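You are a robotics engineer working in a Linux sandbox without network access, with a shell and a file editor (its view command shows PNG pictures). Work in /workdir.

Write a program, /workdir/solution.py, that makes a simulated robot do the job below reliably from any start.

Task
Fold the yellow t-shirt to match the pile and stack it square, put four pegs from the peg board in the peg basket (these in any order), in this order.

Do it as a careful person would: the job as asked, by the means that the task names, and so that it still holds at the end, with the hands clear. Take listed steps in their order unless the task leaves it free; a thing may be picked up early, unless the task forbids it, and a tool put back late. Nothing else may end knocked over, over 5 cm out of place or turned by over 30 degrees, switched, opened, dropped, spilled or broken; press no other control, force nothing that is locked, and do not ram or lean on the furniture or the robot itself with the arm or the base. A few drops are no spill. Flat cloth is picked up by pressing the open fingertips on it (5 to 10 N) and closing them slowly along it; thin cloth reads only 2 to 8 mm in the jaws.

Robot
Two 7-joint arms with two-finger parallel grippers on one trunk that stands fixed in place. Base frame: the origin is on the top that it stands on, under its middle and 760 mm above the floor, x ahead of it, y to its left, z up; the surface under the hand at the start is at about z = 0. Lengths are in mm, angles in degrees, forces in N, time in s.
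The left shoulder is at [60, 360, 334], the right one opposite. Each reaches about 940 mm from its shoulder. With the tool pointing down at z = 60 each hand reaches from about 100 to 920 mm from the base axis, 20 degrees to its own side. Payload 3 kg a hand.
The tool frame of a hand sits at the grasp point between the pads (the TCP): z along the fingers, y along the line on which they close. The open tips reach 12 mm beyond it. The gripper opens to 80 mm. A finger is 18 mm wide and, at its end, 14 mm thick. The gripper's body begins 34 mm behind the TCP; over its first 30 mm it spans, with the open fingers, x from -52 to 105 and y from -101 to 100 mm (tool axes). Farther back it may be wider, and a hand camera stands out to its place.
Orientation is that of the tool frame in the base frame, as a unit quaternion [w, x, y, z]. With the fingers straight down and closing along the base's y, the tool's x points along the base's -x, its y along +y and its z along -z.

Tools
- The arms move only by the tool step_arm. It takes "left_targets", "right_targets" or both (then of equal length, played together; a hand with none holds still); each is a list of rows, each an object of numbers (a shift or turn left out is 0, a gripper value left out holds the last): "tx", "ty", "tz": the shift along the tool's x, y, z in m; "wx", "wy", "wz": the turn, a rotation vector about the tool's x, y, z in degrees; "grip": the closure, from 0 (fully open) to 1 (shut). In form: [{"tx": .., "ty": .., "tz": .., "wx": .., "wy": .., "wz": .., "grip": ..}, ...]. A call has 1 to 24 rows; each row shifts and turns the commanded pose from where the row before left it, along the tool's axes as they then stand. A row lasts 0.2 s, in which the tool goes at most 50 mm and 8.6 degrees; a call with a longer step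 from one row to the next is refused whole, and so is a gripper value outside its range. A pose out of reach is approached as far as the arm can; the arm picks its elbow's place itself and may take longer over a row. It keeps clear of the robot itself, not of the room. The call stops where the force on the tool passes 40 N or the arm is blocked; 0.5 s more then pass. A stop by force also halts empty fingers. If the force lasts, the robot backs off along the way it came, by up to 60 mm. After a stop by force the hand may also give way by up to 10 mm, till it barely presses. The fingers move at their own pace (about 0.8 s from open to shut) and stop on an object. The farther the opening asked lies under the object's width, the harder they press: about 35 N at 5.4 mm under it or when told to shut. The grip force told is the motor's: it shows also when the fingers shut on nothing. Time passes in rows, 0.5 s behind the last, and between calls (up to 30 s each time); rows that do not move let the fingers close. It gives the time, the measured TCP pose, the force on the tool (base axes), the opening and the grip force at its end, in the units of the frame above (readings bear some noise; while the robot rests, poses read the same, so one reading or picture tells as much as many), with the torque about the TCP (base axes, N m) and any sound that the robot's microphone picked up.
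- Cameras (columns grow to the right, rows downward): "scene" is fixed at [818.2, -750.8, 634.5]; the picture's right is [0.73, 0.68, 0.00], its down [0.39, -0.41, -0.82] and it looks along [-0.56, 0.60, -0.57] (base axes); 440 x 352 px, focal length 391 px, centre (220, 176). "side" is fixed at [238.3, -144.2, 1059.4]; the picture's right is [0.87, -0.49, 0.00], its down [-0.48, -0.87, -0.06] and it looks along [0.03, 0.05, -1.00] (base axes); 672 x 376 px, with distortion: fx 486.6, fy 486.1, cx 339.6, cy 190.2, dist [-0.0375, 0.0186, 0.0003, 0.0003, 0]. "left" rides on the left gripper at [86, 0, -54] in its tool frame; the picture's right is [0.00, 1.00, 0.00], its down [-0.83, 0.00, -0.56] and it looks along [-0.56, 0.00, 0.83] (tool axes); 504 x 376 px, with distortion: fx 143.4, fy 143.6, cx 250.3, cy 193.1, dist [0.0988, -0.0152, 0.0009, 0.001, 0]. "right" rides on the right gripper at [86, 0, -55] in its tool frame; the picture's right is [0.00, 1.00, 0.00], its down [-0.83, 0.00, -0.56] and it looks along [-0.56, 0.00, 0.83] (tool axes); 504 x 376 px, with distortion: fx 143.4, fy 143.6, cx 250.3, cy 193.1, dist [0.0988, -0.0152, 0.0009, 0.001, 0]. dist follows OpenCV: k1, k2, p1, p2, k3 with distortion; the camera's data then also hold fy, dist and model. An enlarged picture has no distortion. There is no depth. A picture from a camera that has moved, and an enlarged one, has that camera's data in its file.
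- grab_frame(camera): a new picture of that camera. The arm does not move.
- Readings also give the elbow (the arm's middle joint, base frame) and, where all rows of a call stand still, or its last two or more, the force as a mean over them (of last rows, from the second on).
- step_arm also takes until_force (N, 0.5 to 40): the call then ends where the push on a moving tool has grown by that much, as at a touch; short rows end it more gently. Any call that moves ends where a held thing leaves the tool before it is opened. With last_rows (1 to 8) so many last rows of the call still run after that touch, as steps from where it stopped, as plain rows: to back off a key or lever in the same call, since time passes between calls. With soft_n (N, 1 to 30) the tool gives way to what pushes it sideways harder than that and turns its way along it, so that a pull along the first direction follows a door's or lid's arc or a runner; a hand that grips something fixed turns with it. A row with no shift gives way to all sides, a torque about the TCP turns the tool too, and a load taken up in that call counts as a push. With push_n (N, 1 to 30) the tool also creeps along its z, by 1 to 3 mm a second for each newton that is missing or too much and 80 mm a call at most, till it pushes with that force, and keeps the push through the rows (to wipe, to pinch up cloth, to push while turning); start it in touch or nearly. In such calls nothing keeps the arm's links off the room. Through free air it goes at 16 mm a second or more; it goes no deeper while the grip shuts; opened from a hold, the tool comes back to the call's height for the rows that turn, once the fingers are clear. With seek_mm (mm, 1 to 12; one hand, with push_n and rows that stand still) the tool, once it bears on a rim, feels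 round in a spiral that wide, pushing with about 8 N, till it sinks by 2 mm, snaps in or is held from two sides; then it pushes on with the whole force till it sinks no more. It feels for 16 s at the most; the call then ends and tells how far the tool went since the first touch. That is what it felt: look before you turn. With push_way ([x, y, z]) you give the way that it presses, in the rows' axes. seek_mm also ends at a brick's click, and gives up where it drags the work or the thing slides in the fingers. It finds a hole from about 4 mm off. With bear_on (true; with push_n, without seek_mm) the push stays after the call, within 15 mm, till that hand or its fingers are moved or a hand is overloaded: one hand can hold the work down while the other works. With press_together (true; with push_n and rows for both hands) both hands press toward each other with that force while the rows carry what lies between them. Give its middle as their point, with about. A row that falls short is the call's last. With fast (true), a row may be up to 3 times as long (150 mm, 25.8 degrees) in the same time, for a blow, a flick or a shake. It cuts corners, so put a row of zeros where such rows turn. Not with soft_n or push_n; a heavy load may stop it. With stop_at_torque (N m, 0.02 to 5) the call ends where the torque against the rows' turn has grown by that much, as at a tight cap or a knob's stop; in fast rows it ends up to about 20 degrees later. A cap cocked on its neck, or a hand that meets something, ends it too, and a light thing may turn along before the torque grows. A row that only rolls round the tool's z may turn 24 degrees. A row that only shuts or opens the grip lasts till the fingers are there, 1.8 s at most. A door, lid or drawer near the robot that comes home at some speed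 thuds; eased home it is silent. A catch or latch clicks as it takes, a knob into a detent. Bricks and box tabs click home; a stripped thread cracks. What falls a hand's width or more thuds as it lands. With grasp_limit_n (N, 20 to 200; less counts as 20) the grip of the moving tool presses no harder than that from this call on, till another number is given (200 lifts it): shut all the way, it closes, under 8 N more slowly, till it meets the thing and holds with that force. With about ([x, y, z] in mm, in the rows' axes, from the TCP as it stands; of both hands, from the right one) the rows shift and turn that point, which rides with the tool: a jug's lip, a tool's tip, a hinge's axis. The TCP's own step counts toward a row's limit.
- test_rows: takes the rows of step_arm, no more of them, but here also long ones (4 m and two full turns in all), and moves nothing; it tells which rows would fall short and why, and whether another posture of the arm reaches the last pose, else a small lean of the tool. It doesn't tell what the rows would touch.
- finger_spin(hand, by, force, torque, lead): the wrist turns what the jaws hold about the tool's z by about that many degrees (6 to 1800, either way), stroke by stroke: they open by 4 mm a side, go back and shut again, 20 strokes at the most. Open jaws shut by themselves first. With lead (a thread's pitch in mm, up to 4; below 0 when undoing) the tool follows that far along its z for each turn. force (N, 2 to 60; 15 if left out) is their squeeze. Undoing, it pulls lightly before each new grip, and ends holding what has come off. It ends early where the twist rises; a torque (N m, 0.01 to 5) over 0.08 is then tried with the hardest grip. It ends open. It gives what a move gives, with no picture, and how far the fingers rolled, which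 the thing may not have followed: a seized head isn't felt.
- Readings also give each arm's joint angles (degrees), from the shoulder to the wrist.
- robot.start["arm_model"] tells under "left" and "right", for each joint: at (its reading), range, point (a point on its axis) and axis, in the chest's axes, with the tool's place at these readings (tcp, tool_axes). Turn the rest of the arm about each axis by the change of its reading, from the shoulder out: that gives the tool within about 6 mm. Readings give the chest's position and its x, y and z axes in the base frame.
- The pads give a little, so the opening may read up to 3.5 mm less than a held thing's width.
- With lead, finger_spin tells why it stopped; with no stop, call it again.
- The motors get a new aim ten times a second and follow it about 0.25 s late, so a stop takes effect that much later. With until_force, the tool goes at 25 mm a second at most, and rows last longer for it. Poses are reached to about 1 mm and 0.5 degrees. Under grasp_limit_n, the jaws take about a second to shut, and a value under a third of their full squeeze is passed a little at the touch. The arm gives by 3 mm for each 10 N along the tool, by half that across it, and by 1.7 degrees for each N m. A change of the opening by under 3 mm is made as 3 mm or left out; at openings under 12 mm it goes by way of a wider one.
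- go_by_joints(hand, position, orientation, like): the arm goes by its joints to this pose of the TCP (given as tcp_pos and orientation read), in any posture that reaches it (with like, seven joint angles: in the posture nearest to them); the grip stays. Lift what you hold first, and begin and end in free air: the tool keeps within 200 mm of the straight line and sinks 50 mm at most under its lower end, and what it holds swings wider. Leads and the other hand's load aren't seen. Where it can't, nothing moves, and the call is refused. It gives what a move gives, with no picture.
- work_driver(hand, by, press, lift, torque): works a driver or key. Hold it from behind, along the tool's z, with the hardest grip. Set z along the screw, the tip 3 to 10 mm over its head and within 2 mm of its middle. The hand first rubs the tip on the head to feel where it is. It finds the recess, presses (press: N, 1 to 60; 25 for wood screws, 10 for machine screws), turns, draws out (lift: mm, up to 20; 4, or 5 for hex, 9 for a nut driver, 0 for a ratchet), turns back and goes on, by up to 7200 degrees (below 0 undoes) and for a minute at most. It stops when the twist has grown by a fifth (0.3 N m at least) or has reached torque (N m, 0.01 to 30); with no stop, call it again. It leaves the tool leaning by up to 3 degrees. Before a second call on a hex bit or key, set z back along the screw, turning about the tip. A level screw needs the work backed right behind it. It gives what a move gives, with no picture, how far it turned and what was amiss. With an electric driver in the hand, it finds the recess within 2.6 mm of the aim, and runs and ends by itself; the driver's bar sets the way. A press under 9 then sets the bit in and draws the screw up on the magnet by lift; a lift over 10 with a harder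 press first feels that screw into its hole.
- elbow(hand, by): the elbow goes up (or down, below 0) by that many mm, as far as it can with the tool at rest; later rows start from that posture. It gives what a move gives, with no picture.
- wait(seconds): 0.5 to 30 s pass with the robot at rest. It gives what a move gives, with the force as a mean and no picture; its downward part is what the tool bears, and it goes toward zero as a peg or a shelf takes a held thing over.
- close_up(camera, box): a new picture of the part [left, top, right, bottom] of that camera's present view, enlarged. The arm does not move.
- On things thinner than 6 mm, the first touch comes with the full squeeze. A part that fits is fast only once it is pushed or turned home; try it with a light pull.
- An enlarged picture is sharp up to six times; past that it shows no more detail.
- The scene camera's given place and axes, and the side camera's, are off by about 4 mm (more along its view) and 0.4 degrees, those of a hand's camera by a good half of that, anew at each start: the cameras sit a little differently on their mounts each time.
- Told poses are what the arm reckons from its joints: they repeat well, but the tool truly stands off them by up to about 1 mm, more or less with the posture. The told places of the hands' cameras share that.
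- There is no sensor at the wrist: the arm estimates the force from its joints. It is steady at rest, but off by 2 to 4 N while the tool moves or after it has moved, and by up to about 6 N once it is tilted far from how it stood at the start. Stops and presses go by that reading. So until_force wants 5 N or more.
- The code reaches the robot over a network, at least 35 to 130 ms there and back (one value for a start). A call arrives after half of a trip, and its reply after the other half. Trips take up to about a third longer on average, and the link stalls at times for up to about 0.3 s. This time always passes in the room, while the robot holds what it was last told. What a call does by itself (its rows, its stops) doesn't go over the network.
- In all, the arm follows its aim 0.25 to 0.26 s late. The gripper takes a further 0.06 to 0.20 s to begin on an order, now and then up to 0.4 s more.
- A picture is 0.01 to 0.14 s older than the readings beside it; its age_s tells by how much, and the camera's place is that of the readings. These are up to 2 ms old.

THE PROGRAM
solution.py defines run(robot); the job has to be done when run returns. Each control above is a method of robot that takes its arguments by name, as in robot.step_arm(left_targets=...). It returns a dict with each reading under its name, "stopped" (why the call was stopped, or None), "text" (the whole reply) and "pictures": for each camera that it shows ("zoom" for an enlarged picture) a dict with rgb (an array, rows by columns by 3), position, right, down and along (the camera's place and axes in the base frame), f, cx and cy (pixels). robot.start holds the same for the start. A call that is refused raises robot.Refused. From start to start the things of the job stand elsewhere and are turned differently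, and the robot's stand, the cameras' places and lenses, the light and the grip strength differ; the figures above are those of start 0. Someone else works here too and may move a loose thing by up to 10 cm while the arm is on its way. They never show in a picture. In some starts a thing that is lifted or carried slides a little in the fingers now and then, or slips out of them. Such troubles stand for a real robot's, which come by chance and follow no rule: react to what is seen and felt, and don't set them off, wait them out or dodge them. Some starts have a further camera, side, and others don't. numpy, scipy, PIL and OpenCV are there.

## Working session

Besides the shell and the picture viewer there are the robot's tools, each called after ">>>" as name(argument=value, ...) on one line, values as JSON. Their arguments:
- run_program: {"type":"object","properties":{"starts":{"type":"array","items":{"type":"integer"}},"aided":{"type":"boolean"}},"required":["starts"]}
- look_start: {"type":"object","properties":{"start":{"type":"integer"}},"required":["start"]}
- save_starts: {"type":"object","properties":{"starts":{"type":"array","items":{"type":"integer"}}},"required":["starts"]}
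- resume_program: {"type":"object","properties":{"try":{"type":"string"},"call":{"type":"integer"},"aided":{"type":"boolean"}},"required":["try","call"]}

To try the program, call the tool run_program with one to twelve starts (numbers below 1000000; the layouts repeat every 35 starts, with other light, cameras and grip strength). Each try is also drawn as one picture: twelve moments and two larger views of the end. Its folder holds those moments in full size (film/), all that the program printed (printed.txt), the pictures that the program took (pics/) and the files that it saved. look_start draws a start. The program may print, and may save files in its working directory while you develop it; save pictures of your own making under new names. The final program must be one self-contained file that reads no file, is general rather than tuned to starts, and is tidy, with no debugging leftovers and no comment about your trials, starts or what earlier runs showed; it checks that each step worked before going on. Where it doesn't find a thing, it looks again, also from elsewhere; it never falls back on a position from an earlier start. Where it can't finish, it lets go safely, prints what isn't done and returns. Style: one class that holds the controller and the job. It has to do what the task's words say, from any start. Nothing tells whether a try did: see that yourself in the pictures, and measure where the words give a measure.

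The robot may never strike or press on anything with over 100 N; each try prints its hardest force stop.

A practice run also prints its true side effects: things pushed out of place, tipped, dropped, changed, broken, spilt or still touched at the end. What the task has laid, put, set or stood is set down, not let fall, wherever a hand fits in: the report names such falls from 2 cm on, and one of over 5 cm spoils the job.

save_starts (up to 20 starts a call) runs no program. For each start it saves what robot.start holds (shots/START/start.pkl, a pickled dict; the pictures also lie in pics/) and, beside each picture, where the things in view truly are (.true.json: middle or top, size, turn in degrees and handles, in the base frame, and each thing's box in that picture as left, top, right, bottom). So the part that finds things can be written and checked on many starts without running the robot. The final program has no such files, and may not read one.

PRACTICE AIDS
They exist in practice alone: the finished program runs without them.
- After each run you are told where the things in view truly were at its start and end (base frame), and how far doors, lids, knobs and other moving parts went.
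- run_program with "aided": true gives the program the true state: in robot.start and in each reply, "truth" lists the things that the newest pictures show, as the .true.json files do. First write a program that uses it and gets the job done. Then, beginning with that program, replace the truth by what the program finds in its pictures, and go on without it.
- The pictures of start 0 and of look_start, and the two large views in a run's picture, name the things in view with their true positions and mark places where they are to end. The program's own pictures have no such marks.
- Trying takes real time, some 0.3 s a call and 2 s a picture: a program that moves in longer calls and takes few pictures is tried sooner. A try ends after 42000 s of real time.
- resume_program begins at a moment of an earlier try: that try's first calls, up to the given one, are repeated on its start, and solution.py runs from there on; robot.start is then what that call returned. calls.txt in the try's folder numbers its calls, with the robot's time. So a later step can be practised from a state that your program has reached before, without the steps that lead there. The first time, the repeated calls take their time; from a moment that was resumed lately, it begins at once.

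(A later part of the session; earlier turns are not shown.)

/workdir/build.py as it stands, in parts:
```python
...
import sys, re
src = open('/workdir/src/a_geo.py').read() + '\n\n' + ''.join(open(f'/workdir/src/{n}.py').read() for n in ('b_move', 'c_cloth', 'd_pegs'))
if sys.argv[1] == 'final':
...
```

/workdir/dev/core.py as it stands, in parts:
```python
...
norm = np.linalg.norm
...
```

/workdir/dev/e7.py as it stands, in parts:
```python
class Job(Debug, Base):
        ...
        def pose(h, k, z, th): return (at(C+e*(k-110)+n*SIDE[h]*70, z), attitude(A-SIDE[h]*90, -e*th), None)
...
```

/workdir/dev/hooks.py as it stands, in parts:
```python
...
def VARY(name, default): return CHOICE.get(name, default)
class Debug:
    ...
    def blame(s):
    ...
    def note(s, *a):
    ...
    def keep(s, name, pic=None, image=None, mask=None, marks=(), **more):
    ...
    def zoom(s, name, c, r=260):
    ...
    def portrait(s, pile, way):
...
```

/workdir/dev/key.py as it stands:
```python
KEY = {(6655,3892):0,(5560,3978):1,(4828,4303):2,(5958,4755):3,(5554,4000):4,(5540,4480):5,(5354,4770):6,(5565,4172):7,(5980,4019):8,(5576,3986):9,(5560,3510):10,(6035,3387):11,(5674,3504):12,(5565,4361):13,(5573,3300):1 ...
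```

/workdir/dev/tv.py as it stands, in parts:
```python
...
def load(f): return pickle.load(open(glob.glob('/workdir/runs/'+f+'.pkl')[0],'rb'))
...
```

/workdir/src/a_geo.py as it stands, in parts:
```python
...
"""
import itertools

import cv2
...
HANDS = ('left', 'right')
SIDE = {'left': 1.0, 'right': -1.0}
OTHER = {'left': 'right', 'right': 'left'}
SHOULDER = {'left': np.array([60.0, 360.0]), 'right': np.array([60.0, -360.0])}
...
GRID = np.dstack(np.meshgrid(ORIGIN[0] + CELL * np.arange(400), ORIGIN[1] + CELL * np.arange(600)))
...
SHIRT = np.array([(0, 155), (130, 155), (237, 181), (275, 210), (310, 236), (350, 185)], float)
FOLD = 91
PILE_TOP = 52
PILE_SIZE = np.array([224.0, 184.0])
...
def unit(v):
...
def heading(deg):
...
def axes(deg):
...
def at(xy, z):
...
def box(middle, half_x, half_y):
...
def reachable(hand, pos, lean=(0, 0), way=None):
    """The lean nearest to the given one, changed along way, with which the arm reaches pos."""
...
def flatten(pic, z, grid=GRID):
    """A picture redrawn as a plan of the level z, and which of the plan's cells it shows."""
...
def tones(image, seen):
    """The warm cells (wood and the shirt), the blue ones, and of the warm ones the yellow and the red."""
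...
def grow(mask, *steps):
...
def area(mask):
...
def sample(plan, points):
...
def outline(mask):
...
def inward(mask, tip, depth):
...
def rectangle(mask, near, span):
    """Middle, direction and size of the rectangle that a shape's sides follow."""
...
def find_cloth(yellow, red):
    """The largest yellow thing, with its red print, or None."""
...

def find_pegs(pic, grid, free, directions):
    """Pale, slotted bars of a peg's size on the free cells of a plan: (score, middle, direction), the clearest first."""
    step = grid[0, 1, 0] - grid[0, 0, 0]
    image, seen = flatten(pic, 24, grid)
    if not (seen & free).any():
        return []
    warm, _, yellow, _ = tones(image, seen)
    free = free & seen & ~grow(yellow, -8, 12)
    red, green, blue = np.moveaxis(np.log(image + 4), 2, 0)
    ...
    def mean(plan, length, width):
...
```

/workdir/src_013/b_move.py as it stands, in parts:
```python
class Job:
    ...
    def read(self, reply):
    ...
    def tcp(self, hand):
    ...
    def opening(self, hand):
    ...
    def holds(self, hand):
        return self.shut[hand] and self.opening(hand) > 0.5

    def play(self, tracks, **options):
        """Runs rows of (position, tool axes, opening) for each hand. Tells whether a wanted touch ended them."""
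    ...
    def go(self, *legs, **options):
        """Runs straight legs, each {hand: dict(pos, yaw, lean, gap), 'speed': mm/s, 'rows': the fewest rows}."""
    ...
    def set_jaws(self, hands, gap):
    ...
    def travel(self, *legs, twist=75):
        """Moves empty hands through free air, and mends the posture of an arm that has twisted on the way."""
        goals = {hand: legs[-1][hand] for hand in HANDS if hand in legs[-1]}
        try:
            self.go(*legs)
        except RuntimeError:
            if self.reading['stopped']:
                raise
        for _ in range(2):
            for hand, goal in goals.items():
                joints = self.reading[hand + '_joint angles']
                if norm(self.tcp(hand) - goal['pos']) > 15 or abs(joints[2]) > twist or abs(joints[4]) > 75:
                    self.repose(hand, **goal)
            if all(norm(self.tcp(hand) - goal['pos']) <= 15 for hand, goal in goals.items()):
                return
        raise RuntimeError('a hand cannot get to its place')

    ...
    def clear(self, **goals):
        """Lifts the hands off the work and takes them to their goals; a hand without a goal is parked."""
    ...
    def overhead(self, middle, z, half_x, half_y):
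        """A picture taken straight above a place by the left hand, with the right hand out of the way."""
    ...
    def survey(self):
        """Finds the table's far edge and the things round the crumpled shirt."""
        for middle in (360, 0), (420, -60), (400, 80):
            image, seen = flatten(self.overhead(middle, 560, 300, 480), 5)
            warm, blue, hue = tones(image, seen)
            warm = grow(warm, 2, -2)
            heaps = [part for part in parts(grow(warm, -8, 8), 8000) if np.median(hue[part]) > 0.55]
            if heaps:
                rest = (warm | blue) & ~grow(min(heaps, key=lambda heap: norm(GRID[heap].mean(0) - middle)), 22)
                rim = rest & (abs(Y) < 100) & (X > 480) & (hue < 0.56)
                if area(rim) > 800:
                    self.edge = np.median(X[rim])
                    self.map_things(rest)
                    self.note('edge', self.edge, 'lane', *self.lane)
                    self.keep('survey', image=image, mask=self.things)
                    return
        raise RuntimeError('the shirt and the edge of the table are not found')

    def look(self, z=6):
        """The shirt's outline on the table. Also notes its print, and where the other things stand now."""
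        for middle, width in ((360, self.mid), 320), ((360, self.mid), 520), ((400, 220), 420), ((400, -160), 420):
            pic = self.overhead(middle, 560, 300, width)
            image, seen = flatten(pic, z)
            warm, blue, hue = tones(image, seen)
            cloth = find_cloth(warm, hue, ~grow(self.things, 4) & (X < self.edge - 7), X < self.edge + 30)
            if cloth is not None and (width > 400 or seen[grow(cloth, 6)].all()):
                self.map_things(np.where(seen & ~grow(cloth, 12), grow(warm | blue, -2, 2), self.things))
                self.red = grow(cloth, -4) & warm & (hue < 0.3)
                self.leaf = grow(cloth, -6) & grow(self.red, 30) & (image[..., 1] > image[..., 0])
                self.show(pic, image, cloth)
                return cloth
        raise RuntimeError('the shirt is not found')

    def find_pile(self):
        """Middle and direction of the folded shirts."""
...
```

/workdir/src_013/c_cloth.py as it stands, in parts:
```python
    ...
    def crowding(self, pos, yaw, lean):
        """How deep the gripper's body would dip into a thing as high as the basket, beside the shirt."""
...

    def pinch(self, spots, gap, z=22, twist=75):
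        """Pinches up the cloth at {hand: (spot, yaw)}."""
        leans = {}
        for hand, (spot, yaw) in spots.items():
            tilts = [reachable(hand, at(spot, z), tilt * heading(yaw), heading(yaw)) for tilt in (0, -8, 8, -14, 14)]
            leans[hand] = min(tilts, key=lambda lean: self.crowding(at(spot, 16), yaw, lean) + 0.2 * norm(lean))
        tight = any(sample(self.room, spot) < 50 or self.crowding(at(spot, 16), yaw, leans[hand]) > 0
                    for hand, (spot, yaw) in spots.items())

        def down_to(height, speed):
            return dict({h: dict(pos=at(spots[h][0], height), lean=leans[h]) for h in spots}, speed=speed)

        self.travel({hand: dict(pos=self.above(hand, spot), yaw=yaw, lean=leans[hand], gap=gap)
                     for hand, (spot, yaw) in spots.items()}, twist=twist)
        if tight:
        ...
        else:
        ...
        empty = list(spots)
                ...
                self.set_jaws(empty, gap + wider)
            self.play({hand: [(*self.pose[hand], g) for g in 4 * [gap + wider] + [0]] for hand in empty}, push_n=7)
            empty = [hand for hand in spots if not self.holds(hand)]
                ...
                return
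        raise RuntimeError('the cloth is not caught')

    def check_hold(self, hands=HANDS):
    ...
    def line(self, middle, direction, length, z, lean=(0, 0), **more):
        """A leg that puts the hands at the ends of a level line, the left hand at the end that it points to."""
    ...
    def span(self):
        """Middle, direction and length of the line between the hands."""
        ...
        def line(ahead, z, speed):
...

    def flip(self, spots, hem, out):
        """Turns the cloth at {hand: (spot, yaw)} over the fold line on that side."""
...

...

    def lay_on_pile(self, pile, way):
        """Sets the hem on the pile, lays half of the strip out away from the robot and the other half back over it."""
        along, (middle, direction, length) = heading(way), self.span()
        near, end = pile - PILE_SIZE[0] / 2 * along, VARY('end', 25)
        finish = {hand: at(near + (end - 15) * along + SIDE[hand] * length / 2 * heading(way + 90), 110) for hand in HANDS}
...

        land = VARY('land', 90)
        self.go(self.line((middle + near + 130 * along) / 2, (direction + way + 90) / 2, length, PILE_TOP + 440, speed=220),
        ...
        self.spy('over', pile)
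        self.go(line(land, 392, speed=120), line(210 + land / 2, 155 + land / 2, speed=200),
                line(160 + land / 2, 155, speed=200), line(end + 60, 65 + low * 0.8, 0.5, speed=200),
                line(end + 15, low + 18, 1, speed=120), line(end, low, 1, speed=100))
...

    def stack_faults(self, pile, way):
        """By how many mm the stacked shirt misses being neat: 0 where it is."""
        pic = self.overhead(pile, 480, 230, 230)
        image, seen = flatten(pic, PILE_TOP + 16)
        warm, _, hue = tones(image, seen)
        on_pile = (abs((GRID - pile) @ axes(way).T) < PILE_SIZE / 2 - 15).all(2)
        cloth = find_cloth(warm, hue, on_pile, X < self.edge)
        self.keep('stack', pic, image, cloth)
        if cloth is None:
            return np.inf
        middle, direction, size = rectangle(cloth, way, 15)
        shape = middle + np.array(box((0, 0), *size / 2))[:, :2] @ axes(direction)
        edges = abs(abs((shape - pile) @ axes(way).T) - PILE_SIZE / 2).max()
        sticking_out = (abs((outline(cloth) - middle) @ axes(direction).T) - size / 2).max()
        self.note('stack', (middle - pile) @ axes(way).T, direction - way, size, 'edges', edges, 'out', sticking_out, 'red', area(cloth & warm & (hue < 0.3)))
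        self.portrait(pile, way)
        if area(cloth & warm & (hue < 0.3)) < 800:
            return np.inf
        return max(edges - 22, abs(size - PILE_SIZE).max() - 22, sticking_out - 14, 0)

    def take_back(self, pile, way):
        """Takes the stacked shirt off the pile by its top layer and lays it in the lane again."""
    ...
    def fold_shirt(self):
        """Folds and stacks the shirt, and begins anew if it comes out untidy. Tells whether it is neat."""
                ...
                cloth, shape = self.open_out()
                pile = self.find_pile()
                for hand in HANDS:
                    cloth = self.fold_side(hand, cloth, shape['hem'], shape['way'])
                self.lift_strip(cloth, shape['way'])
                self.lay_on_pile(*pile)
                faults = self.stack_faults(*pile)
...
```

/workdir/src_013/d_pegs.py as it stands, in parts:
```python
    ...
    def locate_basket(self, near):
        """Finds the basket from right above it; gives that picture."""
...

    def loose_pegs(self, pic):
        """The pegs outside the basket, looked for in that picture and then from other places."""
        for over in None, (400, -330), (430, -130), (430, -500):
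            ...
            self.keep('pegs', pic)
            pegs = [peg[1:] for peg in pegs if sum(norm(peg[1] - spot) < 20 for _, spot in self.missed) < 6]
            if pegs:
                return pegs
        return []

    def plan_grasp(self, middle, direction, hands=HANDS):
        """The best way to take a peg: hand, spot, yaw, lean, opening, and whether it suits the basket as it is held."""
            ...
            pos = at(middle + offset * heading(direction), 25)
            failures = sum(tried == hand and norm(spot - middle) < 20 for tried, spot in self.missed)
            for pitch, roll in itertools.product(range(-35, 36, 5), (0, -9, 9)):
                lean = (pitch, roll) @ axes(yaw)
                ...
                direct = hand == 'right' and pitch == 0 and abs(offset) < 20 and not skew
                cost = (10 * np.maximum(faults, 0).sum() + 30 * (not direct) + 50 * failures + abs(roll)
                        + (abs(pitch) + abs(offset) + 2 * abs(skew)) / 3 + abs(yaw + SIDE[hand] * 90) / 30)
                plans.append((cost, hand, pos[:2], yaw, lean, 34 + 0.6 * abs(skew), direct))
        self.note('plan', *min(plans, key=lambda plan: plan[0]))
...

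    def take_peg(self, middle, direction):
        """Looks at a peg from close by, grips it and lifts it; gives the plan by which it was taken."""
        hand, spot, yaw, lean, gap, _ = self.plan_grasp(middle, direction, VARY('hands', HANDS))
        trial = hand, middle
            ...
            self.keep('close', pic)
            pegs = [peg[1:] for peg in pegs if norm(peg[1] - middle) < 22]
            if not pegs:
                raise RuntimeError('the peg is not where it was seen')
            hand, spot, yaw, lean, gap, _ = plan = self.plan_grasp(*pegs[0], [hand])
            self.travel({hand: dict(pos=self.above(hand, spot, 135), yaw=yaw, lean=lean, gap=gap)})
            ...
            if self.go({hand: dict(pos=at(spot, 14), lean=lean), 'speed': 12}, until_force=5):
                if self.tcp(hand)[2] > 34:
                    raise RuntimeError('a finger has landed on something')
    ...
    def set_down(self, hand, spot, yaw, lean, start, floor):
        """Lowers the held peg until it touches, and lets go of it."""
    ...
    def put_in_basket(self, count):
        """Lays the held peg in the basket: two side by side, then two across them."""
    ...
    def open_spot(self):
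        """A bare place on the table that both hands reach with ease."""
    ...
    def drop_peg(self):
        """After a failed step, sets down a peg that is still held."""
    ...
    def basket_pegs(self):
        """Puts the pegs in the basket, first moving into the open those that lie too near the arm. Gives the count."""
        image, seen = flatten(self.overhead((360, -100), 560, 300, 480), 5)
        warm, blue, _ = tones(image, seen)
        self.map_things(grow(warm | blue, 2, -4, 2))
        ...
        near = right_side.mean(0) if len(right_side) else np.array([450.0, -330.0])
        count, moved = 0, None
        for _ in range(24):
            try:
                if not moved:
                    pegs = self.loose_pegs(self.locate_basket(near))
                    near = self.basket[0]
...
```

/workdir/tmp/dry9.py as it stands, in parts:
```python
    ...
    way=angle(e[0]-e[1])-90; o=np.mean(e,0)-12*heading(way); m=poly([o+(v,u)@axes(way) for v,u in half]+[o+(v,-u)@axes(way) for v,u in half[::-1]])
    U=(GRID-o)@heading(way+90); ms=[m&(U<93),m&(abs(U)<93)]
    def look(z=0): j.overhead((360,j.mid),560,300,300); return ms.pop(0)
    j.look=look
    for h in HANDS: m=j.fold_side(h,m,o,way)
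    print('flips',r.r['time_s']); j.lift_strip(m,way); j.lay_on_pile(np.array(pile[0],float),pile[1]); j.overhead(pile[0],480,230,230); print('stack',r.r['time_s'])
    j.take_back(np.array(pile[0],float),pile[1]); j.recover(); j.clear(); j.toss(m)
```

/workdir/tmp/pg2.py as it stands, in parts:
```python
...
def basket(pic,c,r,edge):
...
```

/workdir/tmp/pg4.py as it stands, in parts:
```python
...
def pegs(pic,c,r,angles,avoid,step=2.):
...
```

View /workdir/tmp/o.jpg

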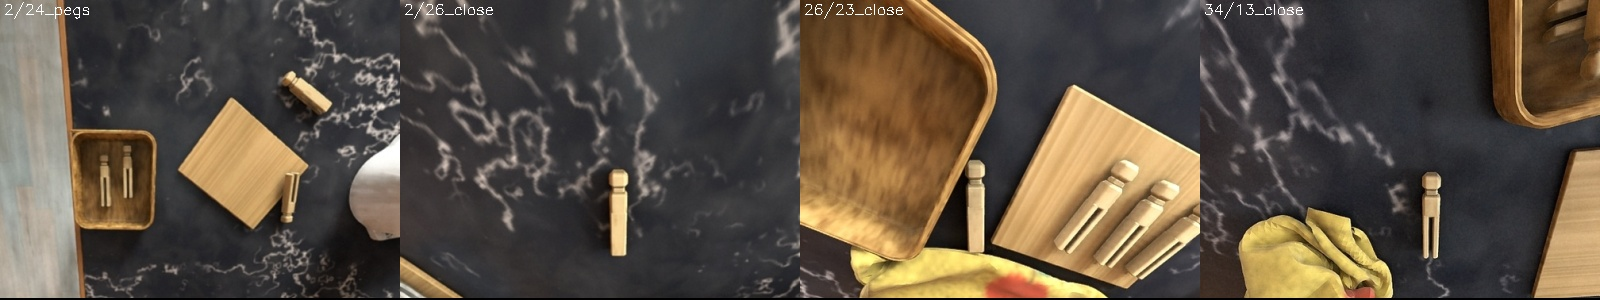

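```bash
cd /workdir; python3 - <<'E'
def sub(p, pairs):
    s=open(p).read()
    for a,b in pairs:
        if isinstance(a,tuple):
            i=s.index(a[0]); j=s.index(a[1],i) if a[1] else len(s); s=s[:i]+b+s[j:]
        else:
            assert s.count(a)==1,(p,a,s.count(a)); s=s.replace(a,b)
    open(p,'w').write(s)

sub('src/a_geo.py',[
("import itertools\n","import contextlib\nimport itertools\n"),
("FOLD = 91","FOLD = 95"),
("def find_pegs(",'''def finger_room(spot, yaw, gap, pegs):
    """How far the open fingers at a spot stay from the pegs."""
    tips = spot + [(x, side * (gap / 2 + y)) for x in (-9, 0, 9) for y in (0, 7, 14) for side in (-1, 1)] @ axes(yaw)
    return min(((abs((tips - middle) @ axes(way).T) - (44, 8)).max(1).min() for _, middle, way in pegs), default=99)


def find_pegs('''),
])

sub('src/b_move.py',[
("return self.shut[hand] and self.opening(hand) > 0.5","return self.shut[hand] and self.opening(hand) > 0.5 and self.reading[hand + '_grip_force'] > 2"),
(("            warm, blue, hue = tones(image, seen)\n            warm = grow(warm, 2, -2)","                if area(rim) > 800"),
'''            warm, blue, yellow, red = tones(image, seen)
            heap = find_cloth(yellow, red)
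            if heap is not None:
                rest = grow(warm | blue, 2, -2) & ~grow(heap, 22)
                rim = rest & (abs(Y) < 100) & (X > 480)
'''),
(("            warm, blue, hue = tones(image, seen)\n            cloth = find_cloth(","            if cloth is not None and (width"),
'''            warm, blue, yellow, red = tones(image, seen)
            cloth = find_cloth(yellow & (X < self.edge + 30), red)
'''),
("self.red = grow(cloth, -4) & warm & (hue < 0.3)","self.red = grow(cloth, -4) & red"),
])

sub('src/c_cloth.py',[
(("    def pinch(self","        tight = any("),
'''    def pinch(self, spots, gap, z=22, lean=(0, 0), twist=75):
        """Pinches up the cloth at {hand: (spot, yaw)}."""
        leans = {}
        for hand, (spot, yaw) in spots.items():
            tilts = [reachable(hand, at(spot, z), lean + tilt @ axes(yaw), heading(yaw))
                     for tilt in itertools.product((0, -8, 8, -14, 14), (0, -5, 5))]
            leans[hand] = min(tilts, key=lambda tilt: self.crowding(at(spot, 16), yaw, tilt) + 0.2 * norm(tilt - lean))
'''),
(("            self.play({hand: [(*self.pose[hand], g) for g in 4 * [gap + wider]","        raise RuntimeError('the cloth is not caught')"),
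'''            with contextlib.suppress(RuntimeError):
                self.play({hand: [(*self.pose[hand], g) for g in 4 * [gap + wider] + [0]] for hand in empty}, push_n=7)
                weak = [hand for hand in empty if self.holds(hand) and self.reading[hand + '_grip_force'] < 7.5]
                if weak:
                    self.note('WEAK', weak)
                    self.go(*({hand: dict(gap=g) for hand in weak} for g in (1.6, 0)))
            empty = [hand for hand in spots if not self.holds(hand)]
            if not empty:
                return
'''),
(("    def flip(self","    def lay_on_pile("),
'''    def turn_over(self, goals, lean, draw):
        """Carries what the hands hold through an arc to {hand: goal}, and draws the fingers off it."""
        starts = {hand: self.tcp(hand)[:2] for hand in goals}
        runs = {hand: goals[hand] - start for hand, start in starts.items()}

        def arc(hand, t):
            z = 18 + (VARY('drop', 30) - 18) * t / np.pi + 0.42 * norm(runs[hand]) * np.sin(t)
            return dict(pos=at(starts[hand] + runs[hand] * (1 - np.cos(t)) / 2, z), lean=lean * min(t / 2, 1))

        self.go(*(dict({hand: arc(hand, t) for hand in goals}, speed=160)
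                  for t in np.radians([30, 60, 90, 125, 155, 180])))
        self.set_jaws(goals, 14)
        self.go(dict({hand: dict(pos=at(goals[hand] + draw * unit(runs[hand]), VARY('drop', 30) + VARY('rise', 8)), lean=lean)
                      for hand in goals}, speed=100))

    def tuck_sleeves(self, cloth, hem, way):
        """Folds the sleeves onto the back, so that the sides will cover them. Gives the new outline."""
        for attempt in range(3):
            ring, spots, goals = outline(cloth), {}, {}
            for hand in HANDS:
                frame = np.array([heading(way), SIDE[hand] * heading(way + 90)])
                v, u = frame @ (ring - hem).T
                beyond = (u > (205 if attempt else VARY('sleeve', 183))) & (sample(self.room, ring) > 8 + 12 * attempt)
                if beyond.any():
                    spots[hand] = inward(cloth, ring[beyond][(u + 0.3 * v)[beyond].argmax()], 16), way - SIDE[hand] * 90
                    goals[hand] = hem + (VARY('tv', 355), VARY('tu', 116)) @ frame
            if not spots:
                break
            self.keep('tuck', marks=[spot for spot, _ in spots.values()])
            try:
                if len(spots) == 1:
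                    self.clear()
                self.pinch(spots, 30)
                self.turn_over(goals, np.zeros(2), 18)
            except RuntimeError:
                self.blame()
                self.set_jaws(HANDS, 30)
            cloth = self.look(10)
        return cloth

    def fold_side(self, hand, cloth, hem, way):
        """Folds in the side toward that hand, which takes the shoulder while the other takes the hem's corner."""
        along, out = heading(way), SIDE[hand] * heading(way + 90)
        for attempt in range(4):
            ring = outline(cloth)
            u, v = (ring - hem) @ out, (ring - hem) @ along
            beyond = u > FOLD + 22
            if not beyond.any():
                return cloth
            beyond &= sample(self.room, ring) > 12 + 14 * attempt
            spots, low, high = {}, beyond & (v < 200), beyond & (v >= 200)
            if high.any():
                corner = ring[high][(u + 0.5 * v)[high].argmax()] - VARY('below', 20) * along - 8 * out
                spots[hand] = corner, way - SIDE[hand] * VARY('cross', 0)
            if low.any():
                corner = ring[low][(u - 0.5 * v)[low].argmax()] + 16 * along - 7 * out
                if all(norm(corner - spot) > 250 for spot, _ in spots.values()):
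                    spots[OTHER[hand]] = corner, way + SIDE[hand] * 180
            if not spots:
                break
            self.keep('flip', marks=[spot for spot, _ in spots.values()])
            goals = {h: spot - max(2 * ((spot - hem) @ out - FOLD) - (VARY('slack', 18) if h == hand else 14), 24) * out
                     for h, (spot, _) in spots.items()}
            try:
                if len(spots) == 1:
                    self.clear()
                self.pinch(spots, 30, z=24)
                self.turn_over(goals, 20 * out, VARY('off', 28))
            except RuntimeError:
                self.blame()
                self.set_jaws(HANDS, 30)
            cloth = self.look(12)
        if ((outline(cloth) - hem) @ out).max() > FOLD + 26:
            raise RuntimeError('a side does not stay folded in')
        return cloth

    def shoulders(self, cloth, way):
        """Where to take the folded strip: a spot and a yaw for each hand."""
        middle, way, (length, width) = rectangle(cloth, way, 12)
        v, u = axes(way) @ (outline(cloth) - middle).T
        top = np.median(v[(abs(u) < 72) & (v > 120)]) if length > VARY('least', 375) else 0
        chest = u[abs(v - top + 55) < 20]
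        self.note('strip', middle, way, length, width, top, chest.min(), chest.max())
        spots = {hand: (middle + (top - VARY('v', 24), (chest.min() + chest.max()) / 2 + SIDE[hand] * VARY('u', 70)) @ axes(way),
                        way - SIDE[hand] * 90) for hand in HANDS}
        self.keep('strip', marks=[spot for spot, _ in spots.values()])
        if not top or abs(width - 188) > VARY('width', 24):
            raise RuntimeError('the folded strip has the wrong size')
        return spots

    def lift_strip(self, spots, way):
        """Takes the folded strip by its shoulders and lifts it until it hangs free."""
        along, self.toe = heading(way), 0
        self.pinch(spots, VARY('gap', 40), z=28, lean=-VARY('tilt', 5) * along, twist=35)
        middle, direction, length = self.span()
        self.go(self.line(middle - 40 * along, direction, length, 170, speed=200),
                self.line(middle - 200 * along, direction, length, PILE_TOP + 435, speed=250))
        self.check_hold()
        self.zoom('hang', [*self.span()[0], 280])

'''),
("VARY('end', 25)","VARY('end', 42)"),
("VARY('land', 90)","VARY('land', 122)"),
("line(210 + land / 2, 155 + land / 2, speed=200),\n                line(160 + land / 2, 155, speed=200)","line(218 + land / 2, 146 + land / 2, speed=200),\n                line(168 + land / 2, 155, speed=200)"),
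(("    def stack_faults(","    def take_back("),
'''    def stack_faults(self, pile, way):
        """By how many mm the stacked shirt misses being neat: 0 where it is."""
        pic = self.overhead(pile, 480, 230, 230)
        image, seen = flatten(pic, PILE_TOP + 16)
        _, blue, yellow, red = tones(image, seen)
        cloth = find_cloth(yellow, red)
        self.keep('stack', pic, image, cloth)
        if cloth is None:
            return np.inf
        cloth = grow(cloth, -2)
        middle, direction, size = rectangle(cloth, way, 15)
        shape = middle + np.array(box((0, 0), *size / 2))[:, :2] @ axes(direction)
        edges = abs(abs((shape - pile) @ axes(way).T) - PILE_SIZE / 2).max()
        sticking_out = (abs((outline(cloth) - middle) @ axes(direction).T) - size / 2).max()
        self.note('stack', (middle - pile) @ axes(way).T, direction - way, size, 'edges', edges, 'out', sticking_out, 'red', area(cloth & red), (GRID[cloth & red].mean(0) - middle) @ axes(direction).T)
        self.portrait(pile, way)
        if area(cloth & red) < 800 or area(grow(blue, -4) & ~grow(cloth, 26) & (X < self.edge)) > 600:
            return np.inf
        return max(edges - 22, abs(size - PILE_SIZE).max() - 22, sticking_out - 14, 0)

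'''),
(("                pile = self.find_pile()\n","                self.lay_on_pile(*pile)"),
'''                cloth = self.tuck_sleeves(cloth, shape['hem'], shape['way'])
                for hand in HANDS:
                    cloth = self.fold_side(hand, cloth, shape['hem'], shape['way'])
                spots = self.shoulders(cloth, shape['way'])
                pile = self.find_pile()
                self.lift_strip(spots, shape['way'])
'''),
])

sub('src/d_pegs.py',[
("            pegs = [peg[1:] for peg in pegs if sum(norm(peg[1] - spot) < 20 for _, spot in self.missed) < 6]\n            if pegs:\n                return pegs\n        return []\n",
'''            pegs = [peg for peg in pegs if len(self.failures(peg[1])) < 6]
            if pegs or not thorough:
                return pegs
        return []

    def failures(self, middle):
        """The hands that have failed at a peg there."""
        return [hand for hand, spot in self.missed if norm(spot - middle) < 20]

    def easiest(self, pegs):
        """The peg to take next, and the others."""
        def trouble(i):
            score, middle, direction = pegs[i]
            crowded = finger_room(middle, direction, 34, pegs[:i] + pegs[i + 1:]) < 2
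            return 2 * (score < 0.5) + len(self.failures(middle)) + crowded, -norm(middle - SHOULDER['right'])

        first = min(range(len(pegs)), key=trouble)
        return pegs[first][1:], pegs[:first] + pegs[first + 1:]
'''),
("def loose_pegs(self, pic):","def loose_pegs(self, pic, thorough):"),
("looked for in that picture and then from other places.","looked for in that picture and, if thorough, from other places."),
("def plan_grasp(self, middle, direction, hands=HANDS):","def plan_grasp(self, middle, direction, others, hands):"),
("            failures = sum(tried == hand and norm(spot - middle) < 20 for tried, spot in self.missed)\n",
"            gap = 34 + 0.6 * abs(skew)\n            risk = 50 * self.failures(middle).count(hand) + 70 * (finger_room(pos[:2], yaw, gap, others) < 2)\n"),
("+ 50 * failures + abs(roll)","+ risk + abs(roll)"),
("lean, 34 + 0.6 * abs(skew), direct))","lean, gap, direct))"),
("def take_peg(self, middle, direction):","def take_peg(self, middle, direction, others):"),
("self.plan_grasp(middle, direction, VARY('hands', HANDS))","self.plan_grasp(middle, direction, others, HANDS)"),
('''            pegs = [peg[1:] for peg in pegs if norm(peg[1] - middle) < 22]
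            if not pegs:
                raise''','''            pegs = [peg[1:] for peg in pegs if (abs((peg[1] - middle) @ axes(direction).T) < (45, 20)).all()]
            if not pegs:
                trial = None, middle
                raise'''),
("self.plan_grasp(*pegs[0], [hand])","self.plan_grasp(*pegs[0], others, [hand])"),
("if self.tcp(hand)[2] > 34:","if self.tcp(hand)[2] > 42:"),
("warm, blue, _ = tones(image, seen)","warm, blue, *_ = tones(image, seen)"),
(("                if not moved:\n","            except RuntimeError:\n                self.blame()\n                self.drop_peg()"),
'''                pegs, moved = moved or self.loose_pegs(self.locate_basket(near), count < 4), []
                near = self.basket[0]
                if not pegs or count >= 4 and pegs[0][0] < 0.5:
                    break
                peg, others = self.easiest(pegs)
                hand, spot, yaw, lean, _, direct = self.take_peg(*peg, others)
                if direct:
                    self.put_in_basket(count)
                    count += 1
                else:
                    place = self.open_spot()
                    self.set_down(hand, place, yaw, lean, 40, 0)
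                    self.missed = [miss for miss in self.missed if norm(miss[1] - place) > 50]
                    moved = [(1, place + peg[0] - spot, peg[1])]
'''),
("count, moved = 0, None","count, moved = 0, []"),
])
E
cat > dev/v14.py <<'E'
def variant(st):
    v={1:{},3:dict(sleeve=205),15:{},18:dict(cross=90),24:dict(tv=370),25:dict(tilt=0),28:dict(off=12,rise=20),30:dict(cross=90,sleeve=205),32:dict(tu=128),34:dict(drop=36),9:{},2:{}}.get(st,{})
    return dict(v,once=True,attempts=1,looks=6,width=45,least=350)
def main(j):
    try: j.fold_shirt()
    except RuntimeError: j.blame()
    j.note('END')
    if time.time()-j.t0<3300: print('pegs',j.basket_pegs())
    j.clear()
E
python3 build.py dev dev/v14.py
sed -i 's/j.lift_strip(m,way)/j.lift_strip(j.shoulders(m,way),way)/; s/    for h in HANDS: m=j.fold_side/    m=j.tuck_sleeves(m,o,way)\n    for h in HANDS: m=j.fold_side/; s/ms=\[m&(U<93),m&(abs(U)<93)\]/ms=[m\&(abs(U)<165),m\&(U<93)\&(U>-165),m\&(abs(U)<93)]/' tmp/dry9.py; time python3 tmp/dry9.py 2>&1 | cut -c1-190
```

```text
1263 lines
== 9 572.0 (np.float64(-168.0), np.float64(244.0))
spread 26.05
turn 42.699999999999996 [array([249.91089445, -61.99992955]), array([530.08929084, -62.00007606])]
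lay 61.4 [array([175.00009967, 191.00003227]), array([ 174.99967959, -101.00006903])]
lay2 79.45000000000002 [array([174.9999319, 191.0000735]), array([ 175.0000856 , -101.00044507])]
turn2 97.50000000000001 [array([243.99954557, -62.00002857]), array([536.00040812, -61.99995952])]
JOINTS fold_side>look>overhead>clear>repose>go_by_joints left [340.  28. 560.] [ 52. -12.   2.  97.  -9. 107. -38.] 0
flips 142.5
CLOSE lay_on_pile 16 arms L0 R4 [array([252., 481., 114.]), array([212., 347., 114.])]
CLOSE lay_on_pile 16 arms L0 R4 [array([252., 481., 137.]), array([212., 347., 137.])]
stack 166.9
== 1 624.0 (np.float64(-300.0), np.float64(184.0))
spread 24.0
turn 40.65 [array([530.08917632,  42.00009492]), array([249.91056198,  42.0000812 ])]
lay 59.55 [array([227.26098162, 125.20030786]), array([ 196.73896638, -165.20021781])]
lay2 77.60000000000001 [array([227.26133802, 125.20074408]), array([ 196.73870881, -165.20038066])]
turn2 95.25000000000001 [array([536.00068792,  42.00003439]), array([243.99924206,  41.99995568])]
flips 137.6
stack 161.8
== 26 624.0 (np.float64(-190.0), np.float64(250.0))
spread 26.05
turn 42.699999999999996 [array([249.9108283 , -68.99991603]), array([530.08932265, -69.00011746])]
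lay 61.599999999999994 [array([232.31934666, 189.57900441]), array([191.6805914 , -99.57899093])]
lay2 79.65 [array([232.31944   , 189.57903062]), array([191.68052453, -99.57934068])]
turn2 97.50000000000001 [array([243.99970134, -68.99998749]), array([536.00016362, -68.99998595])]
JOINTS fold_side>look>overhead>clear>repose>go_by_joints left [340.  21. 560.] [ 53. -11.   2.  96.  -9. 107. -37.] 0
flips 144.95000000000002
CLOSE lift_strip>pinch 9 arms L3 R3 [array([602.,  61., 140.]), array([582., -78., 140.])]
CLOSE lift_strip>pinch 9 arms L3 R3 [array([602.,  61.,  97.]), array([582., -78.,  97.])]
CLOSE lift_strip>pinch 9 arms L3 R3 [array([602.,  61.,  28.]), array([582., -78.,  28.])]
CLOSE lift_strip 16 arms L3 R3 [array([594.,  62.,  46.]), array([574., -77.,  46.])]
CLOSE lay_on_pile -7 arms L2 R3 [array([360., 491.,  90.]), array([303., 364.,  90.])]
CLOSE lay_on_pile>set_jaws -7 arms L2 R3 [array([360., 491.,  90.]), array([303., 364.,  90.])]
CLOSE lay_on_pile -11 arms L2 R3 [array([339., 500.,  90.]), array([282., 372.,  90.])]
CLOSE lay_on_pile -11 arms L2 R3 [array([339., 500., 135.]), array([282., 372., 135.])]
stack 169.95
== 4 570.0 (np.float64(-240.0), np.float64(252.0))
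spread 24.800000000000008
turn 41.650000000000006 [array([249.91093143, -92.99991383]), array([530.08906533, -92.99998984])]
lay 60.35000000000001 [array([175.00003217, 141.00002377]), array([ 175.00000825, -151.00021255])]
lay2 78.40000000000002 [array([175.00008508, 141.00014724]), array([ 174.999828  , -151.00008904])]
turn2 96.65 [array([243.99956073, -92.99979053]), array([536.00047099, -93.0000156 ])]
flips 138.79999999999998
stack 163.39999999999998
== 19 624.0 (np.float64(-280.0), np.float64(146.0))
spread 24.400000000000002
turn 41.05 [array([530.08925515,  35.00012083]), array([249.91103603,  35.00014801])]
lay 59.949999999999996 [array([237.35253496, 143.78190821]), array([ 186.64741134, -143.78188394])]
lay2 78.0 [array([237.35246761, 143.78165287]), array([ 186.64742846, -143.78180408])]
turn2 95.25 [array([535.99970128,  34.99997846]), array([244.00028861,  35.00003794])]
flips 140.04999999999998
stack 164.04999999999998
real	0m18.003s
user	0m17.604s
sys	0m0.526s
```

```bash
cd /workdir; python3 - <<'E'
import json,glob
out=[]
for s in range(40):
    T={}
    for f in glob.glob(f'shots/{s}/pics/*.true.json'):
        d=json.load(open(f)); d=d if isinstance(d,list) else d.get('things',d)
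        for t in d:
            if 'centre' in t: T.setdefault(t['name'],t)
    p=[t for n,t in T.items() if n.startswith('folded')]
    if p: out.append('%d:(%d,%d,%d)%s'%(s,*p[0]['centre'][:2],(p[0]['yaw']-90+90)%180-90,''.join(sorted({t['name'].split()[1][0] for t in p}))))
print(' '.join(out))
E
```

```text
4:(370,366,14)bw 6:(432,319,18)bw 14:(401,284,-6)bw 20:(427,318,-9)b 25:(390,309,6)b 27:(387,281,-7)bw 29:(401,309,-8)bw 30:(428,273,30)bw 36:(394,300,15)bw 37:(391,307,-1)bw
```

```bash
cd /workdir; grep -H "    pile " runs/*/log.txt | sed 's/runs\/0[0-9]*_start//; s/\/log.txt: *pile//' | cut -c1-42 | sort -n | awk -F' ' '!s[$1]++'; python3 - <<'E'
import json,glob,pickle
for s in (0,3,18,28,32,34,35,38):
    for f in glob.glob(f'shots/{s}/pics/*.true.json'):
        d=json.load(open(f)); d=d if isinstance(d,list) else d.get('things',d)
        p=[t for t in d if 'board' in t['name'] and 'peg' not in t['name'] or 'folded' in t['name']]
        if p: print(s,str(p[0])[:200]); break
E
```

```text
0 [353.3, 380.7] -8.0 [203.9, 169.4] {'cen
1 [396.1, 302.4] 15.0 201.7 169.5 {'name':
2 [397.6, 305.9] -0.5 [200.3, 167.9] {'cen
3 [414.1, 331.6] -10.0 203.3 169.2 {'name'
4 [372.1, 365.2] 14.5 200.6 165.4 {'name':
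6 [435.0, 322.0] 18.5 201.7 168.0 {'name':
8 [385.8, 319.7] -5.0 [201.3, 166.4] {'cen
9 [322.3, 380.5] -16.0 201.2 165.6 None
15 [429.1, 333.1] -17.0 203.6 169.2 {'name
16 [366.0, 273.8] -12.0 [203.9, 172.7] {'c
18 [387.0, 324.6] -13.0 202.4 168.4 {'name
19 [407.6, 271.3] -11.0 [202.6, 170.8] {'c
21 [384.8, 377.5] 18.0 203.1 169.2 {'name'
23 [385.3, 341.8] 2.5 203.3 168.5 {'name':
24 [371.3, 346.9] 30.5 201.8 169.1 {'name'
25 [391.6, 308.3] 6.0 202.4 169.1 {'name':
26 [400.0, 394.2] -24.0 202.0 167.5 None
27 [391.2, 281.2] -7.0 [203.1, 172.6] {'ce
30 [433.9, 274.5] 29.0 202.1 172.7 {'name'
31 [366.5, 365.6] -5.5 202.9 168.5 {'name'
33 [431.6, 305.9] -11.5 [203.6, 170.1] {'c
```

```bash
cd /workdir; sed -i 's/32:dict(tu=128)/26:dict(tu=128)/' dev/v14.py; python3 build.py dev dev/v14.py
```

```text
1263 lines
```

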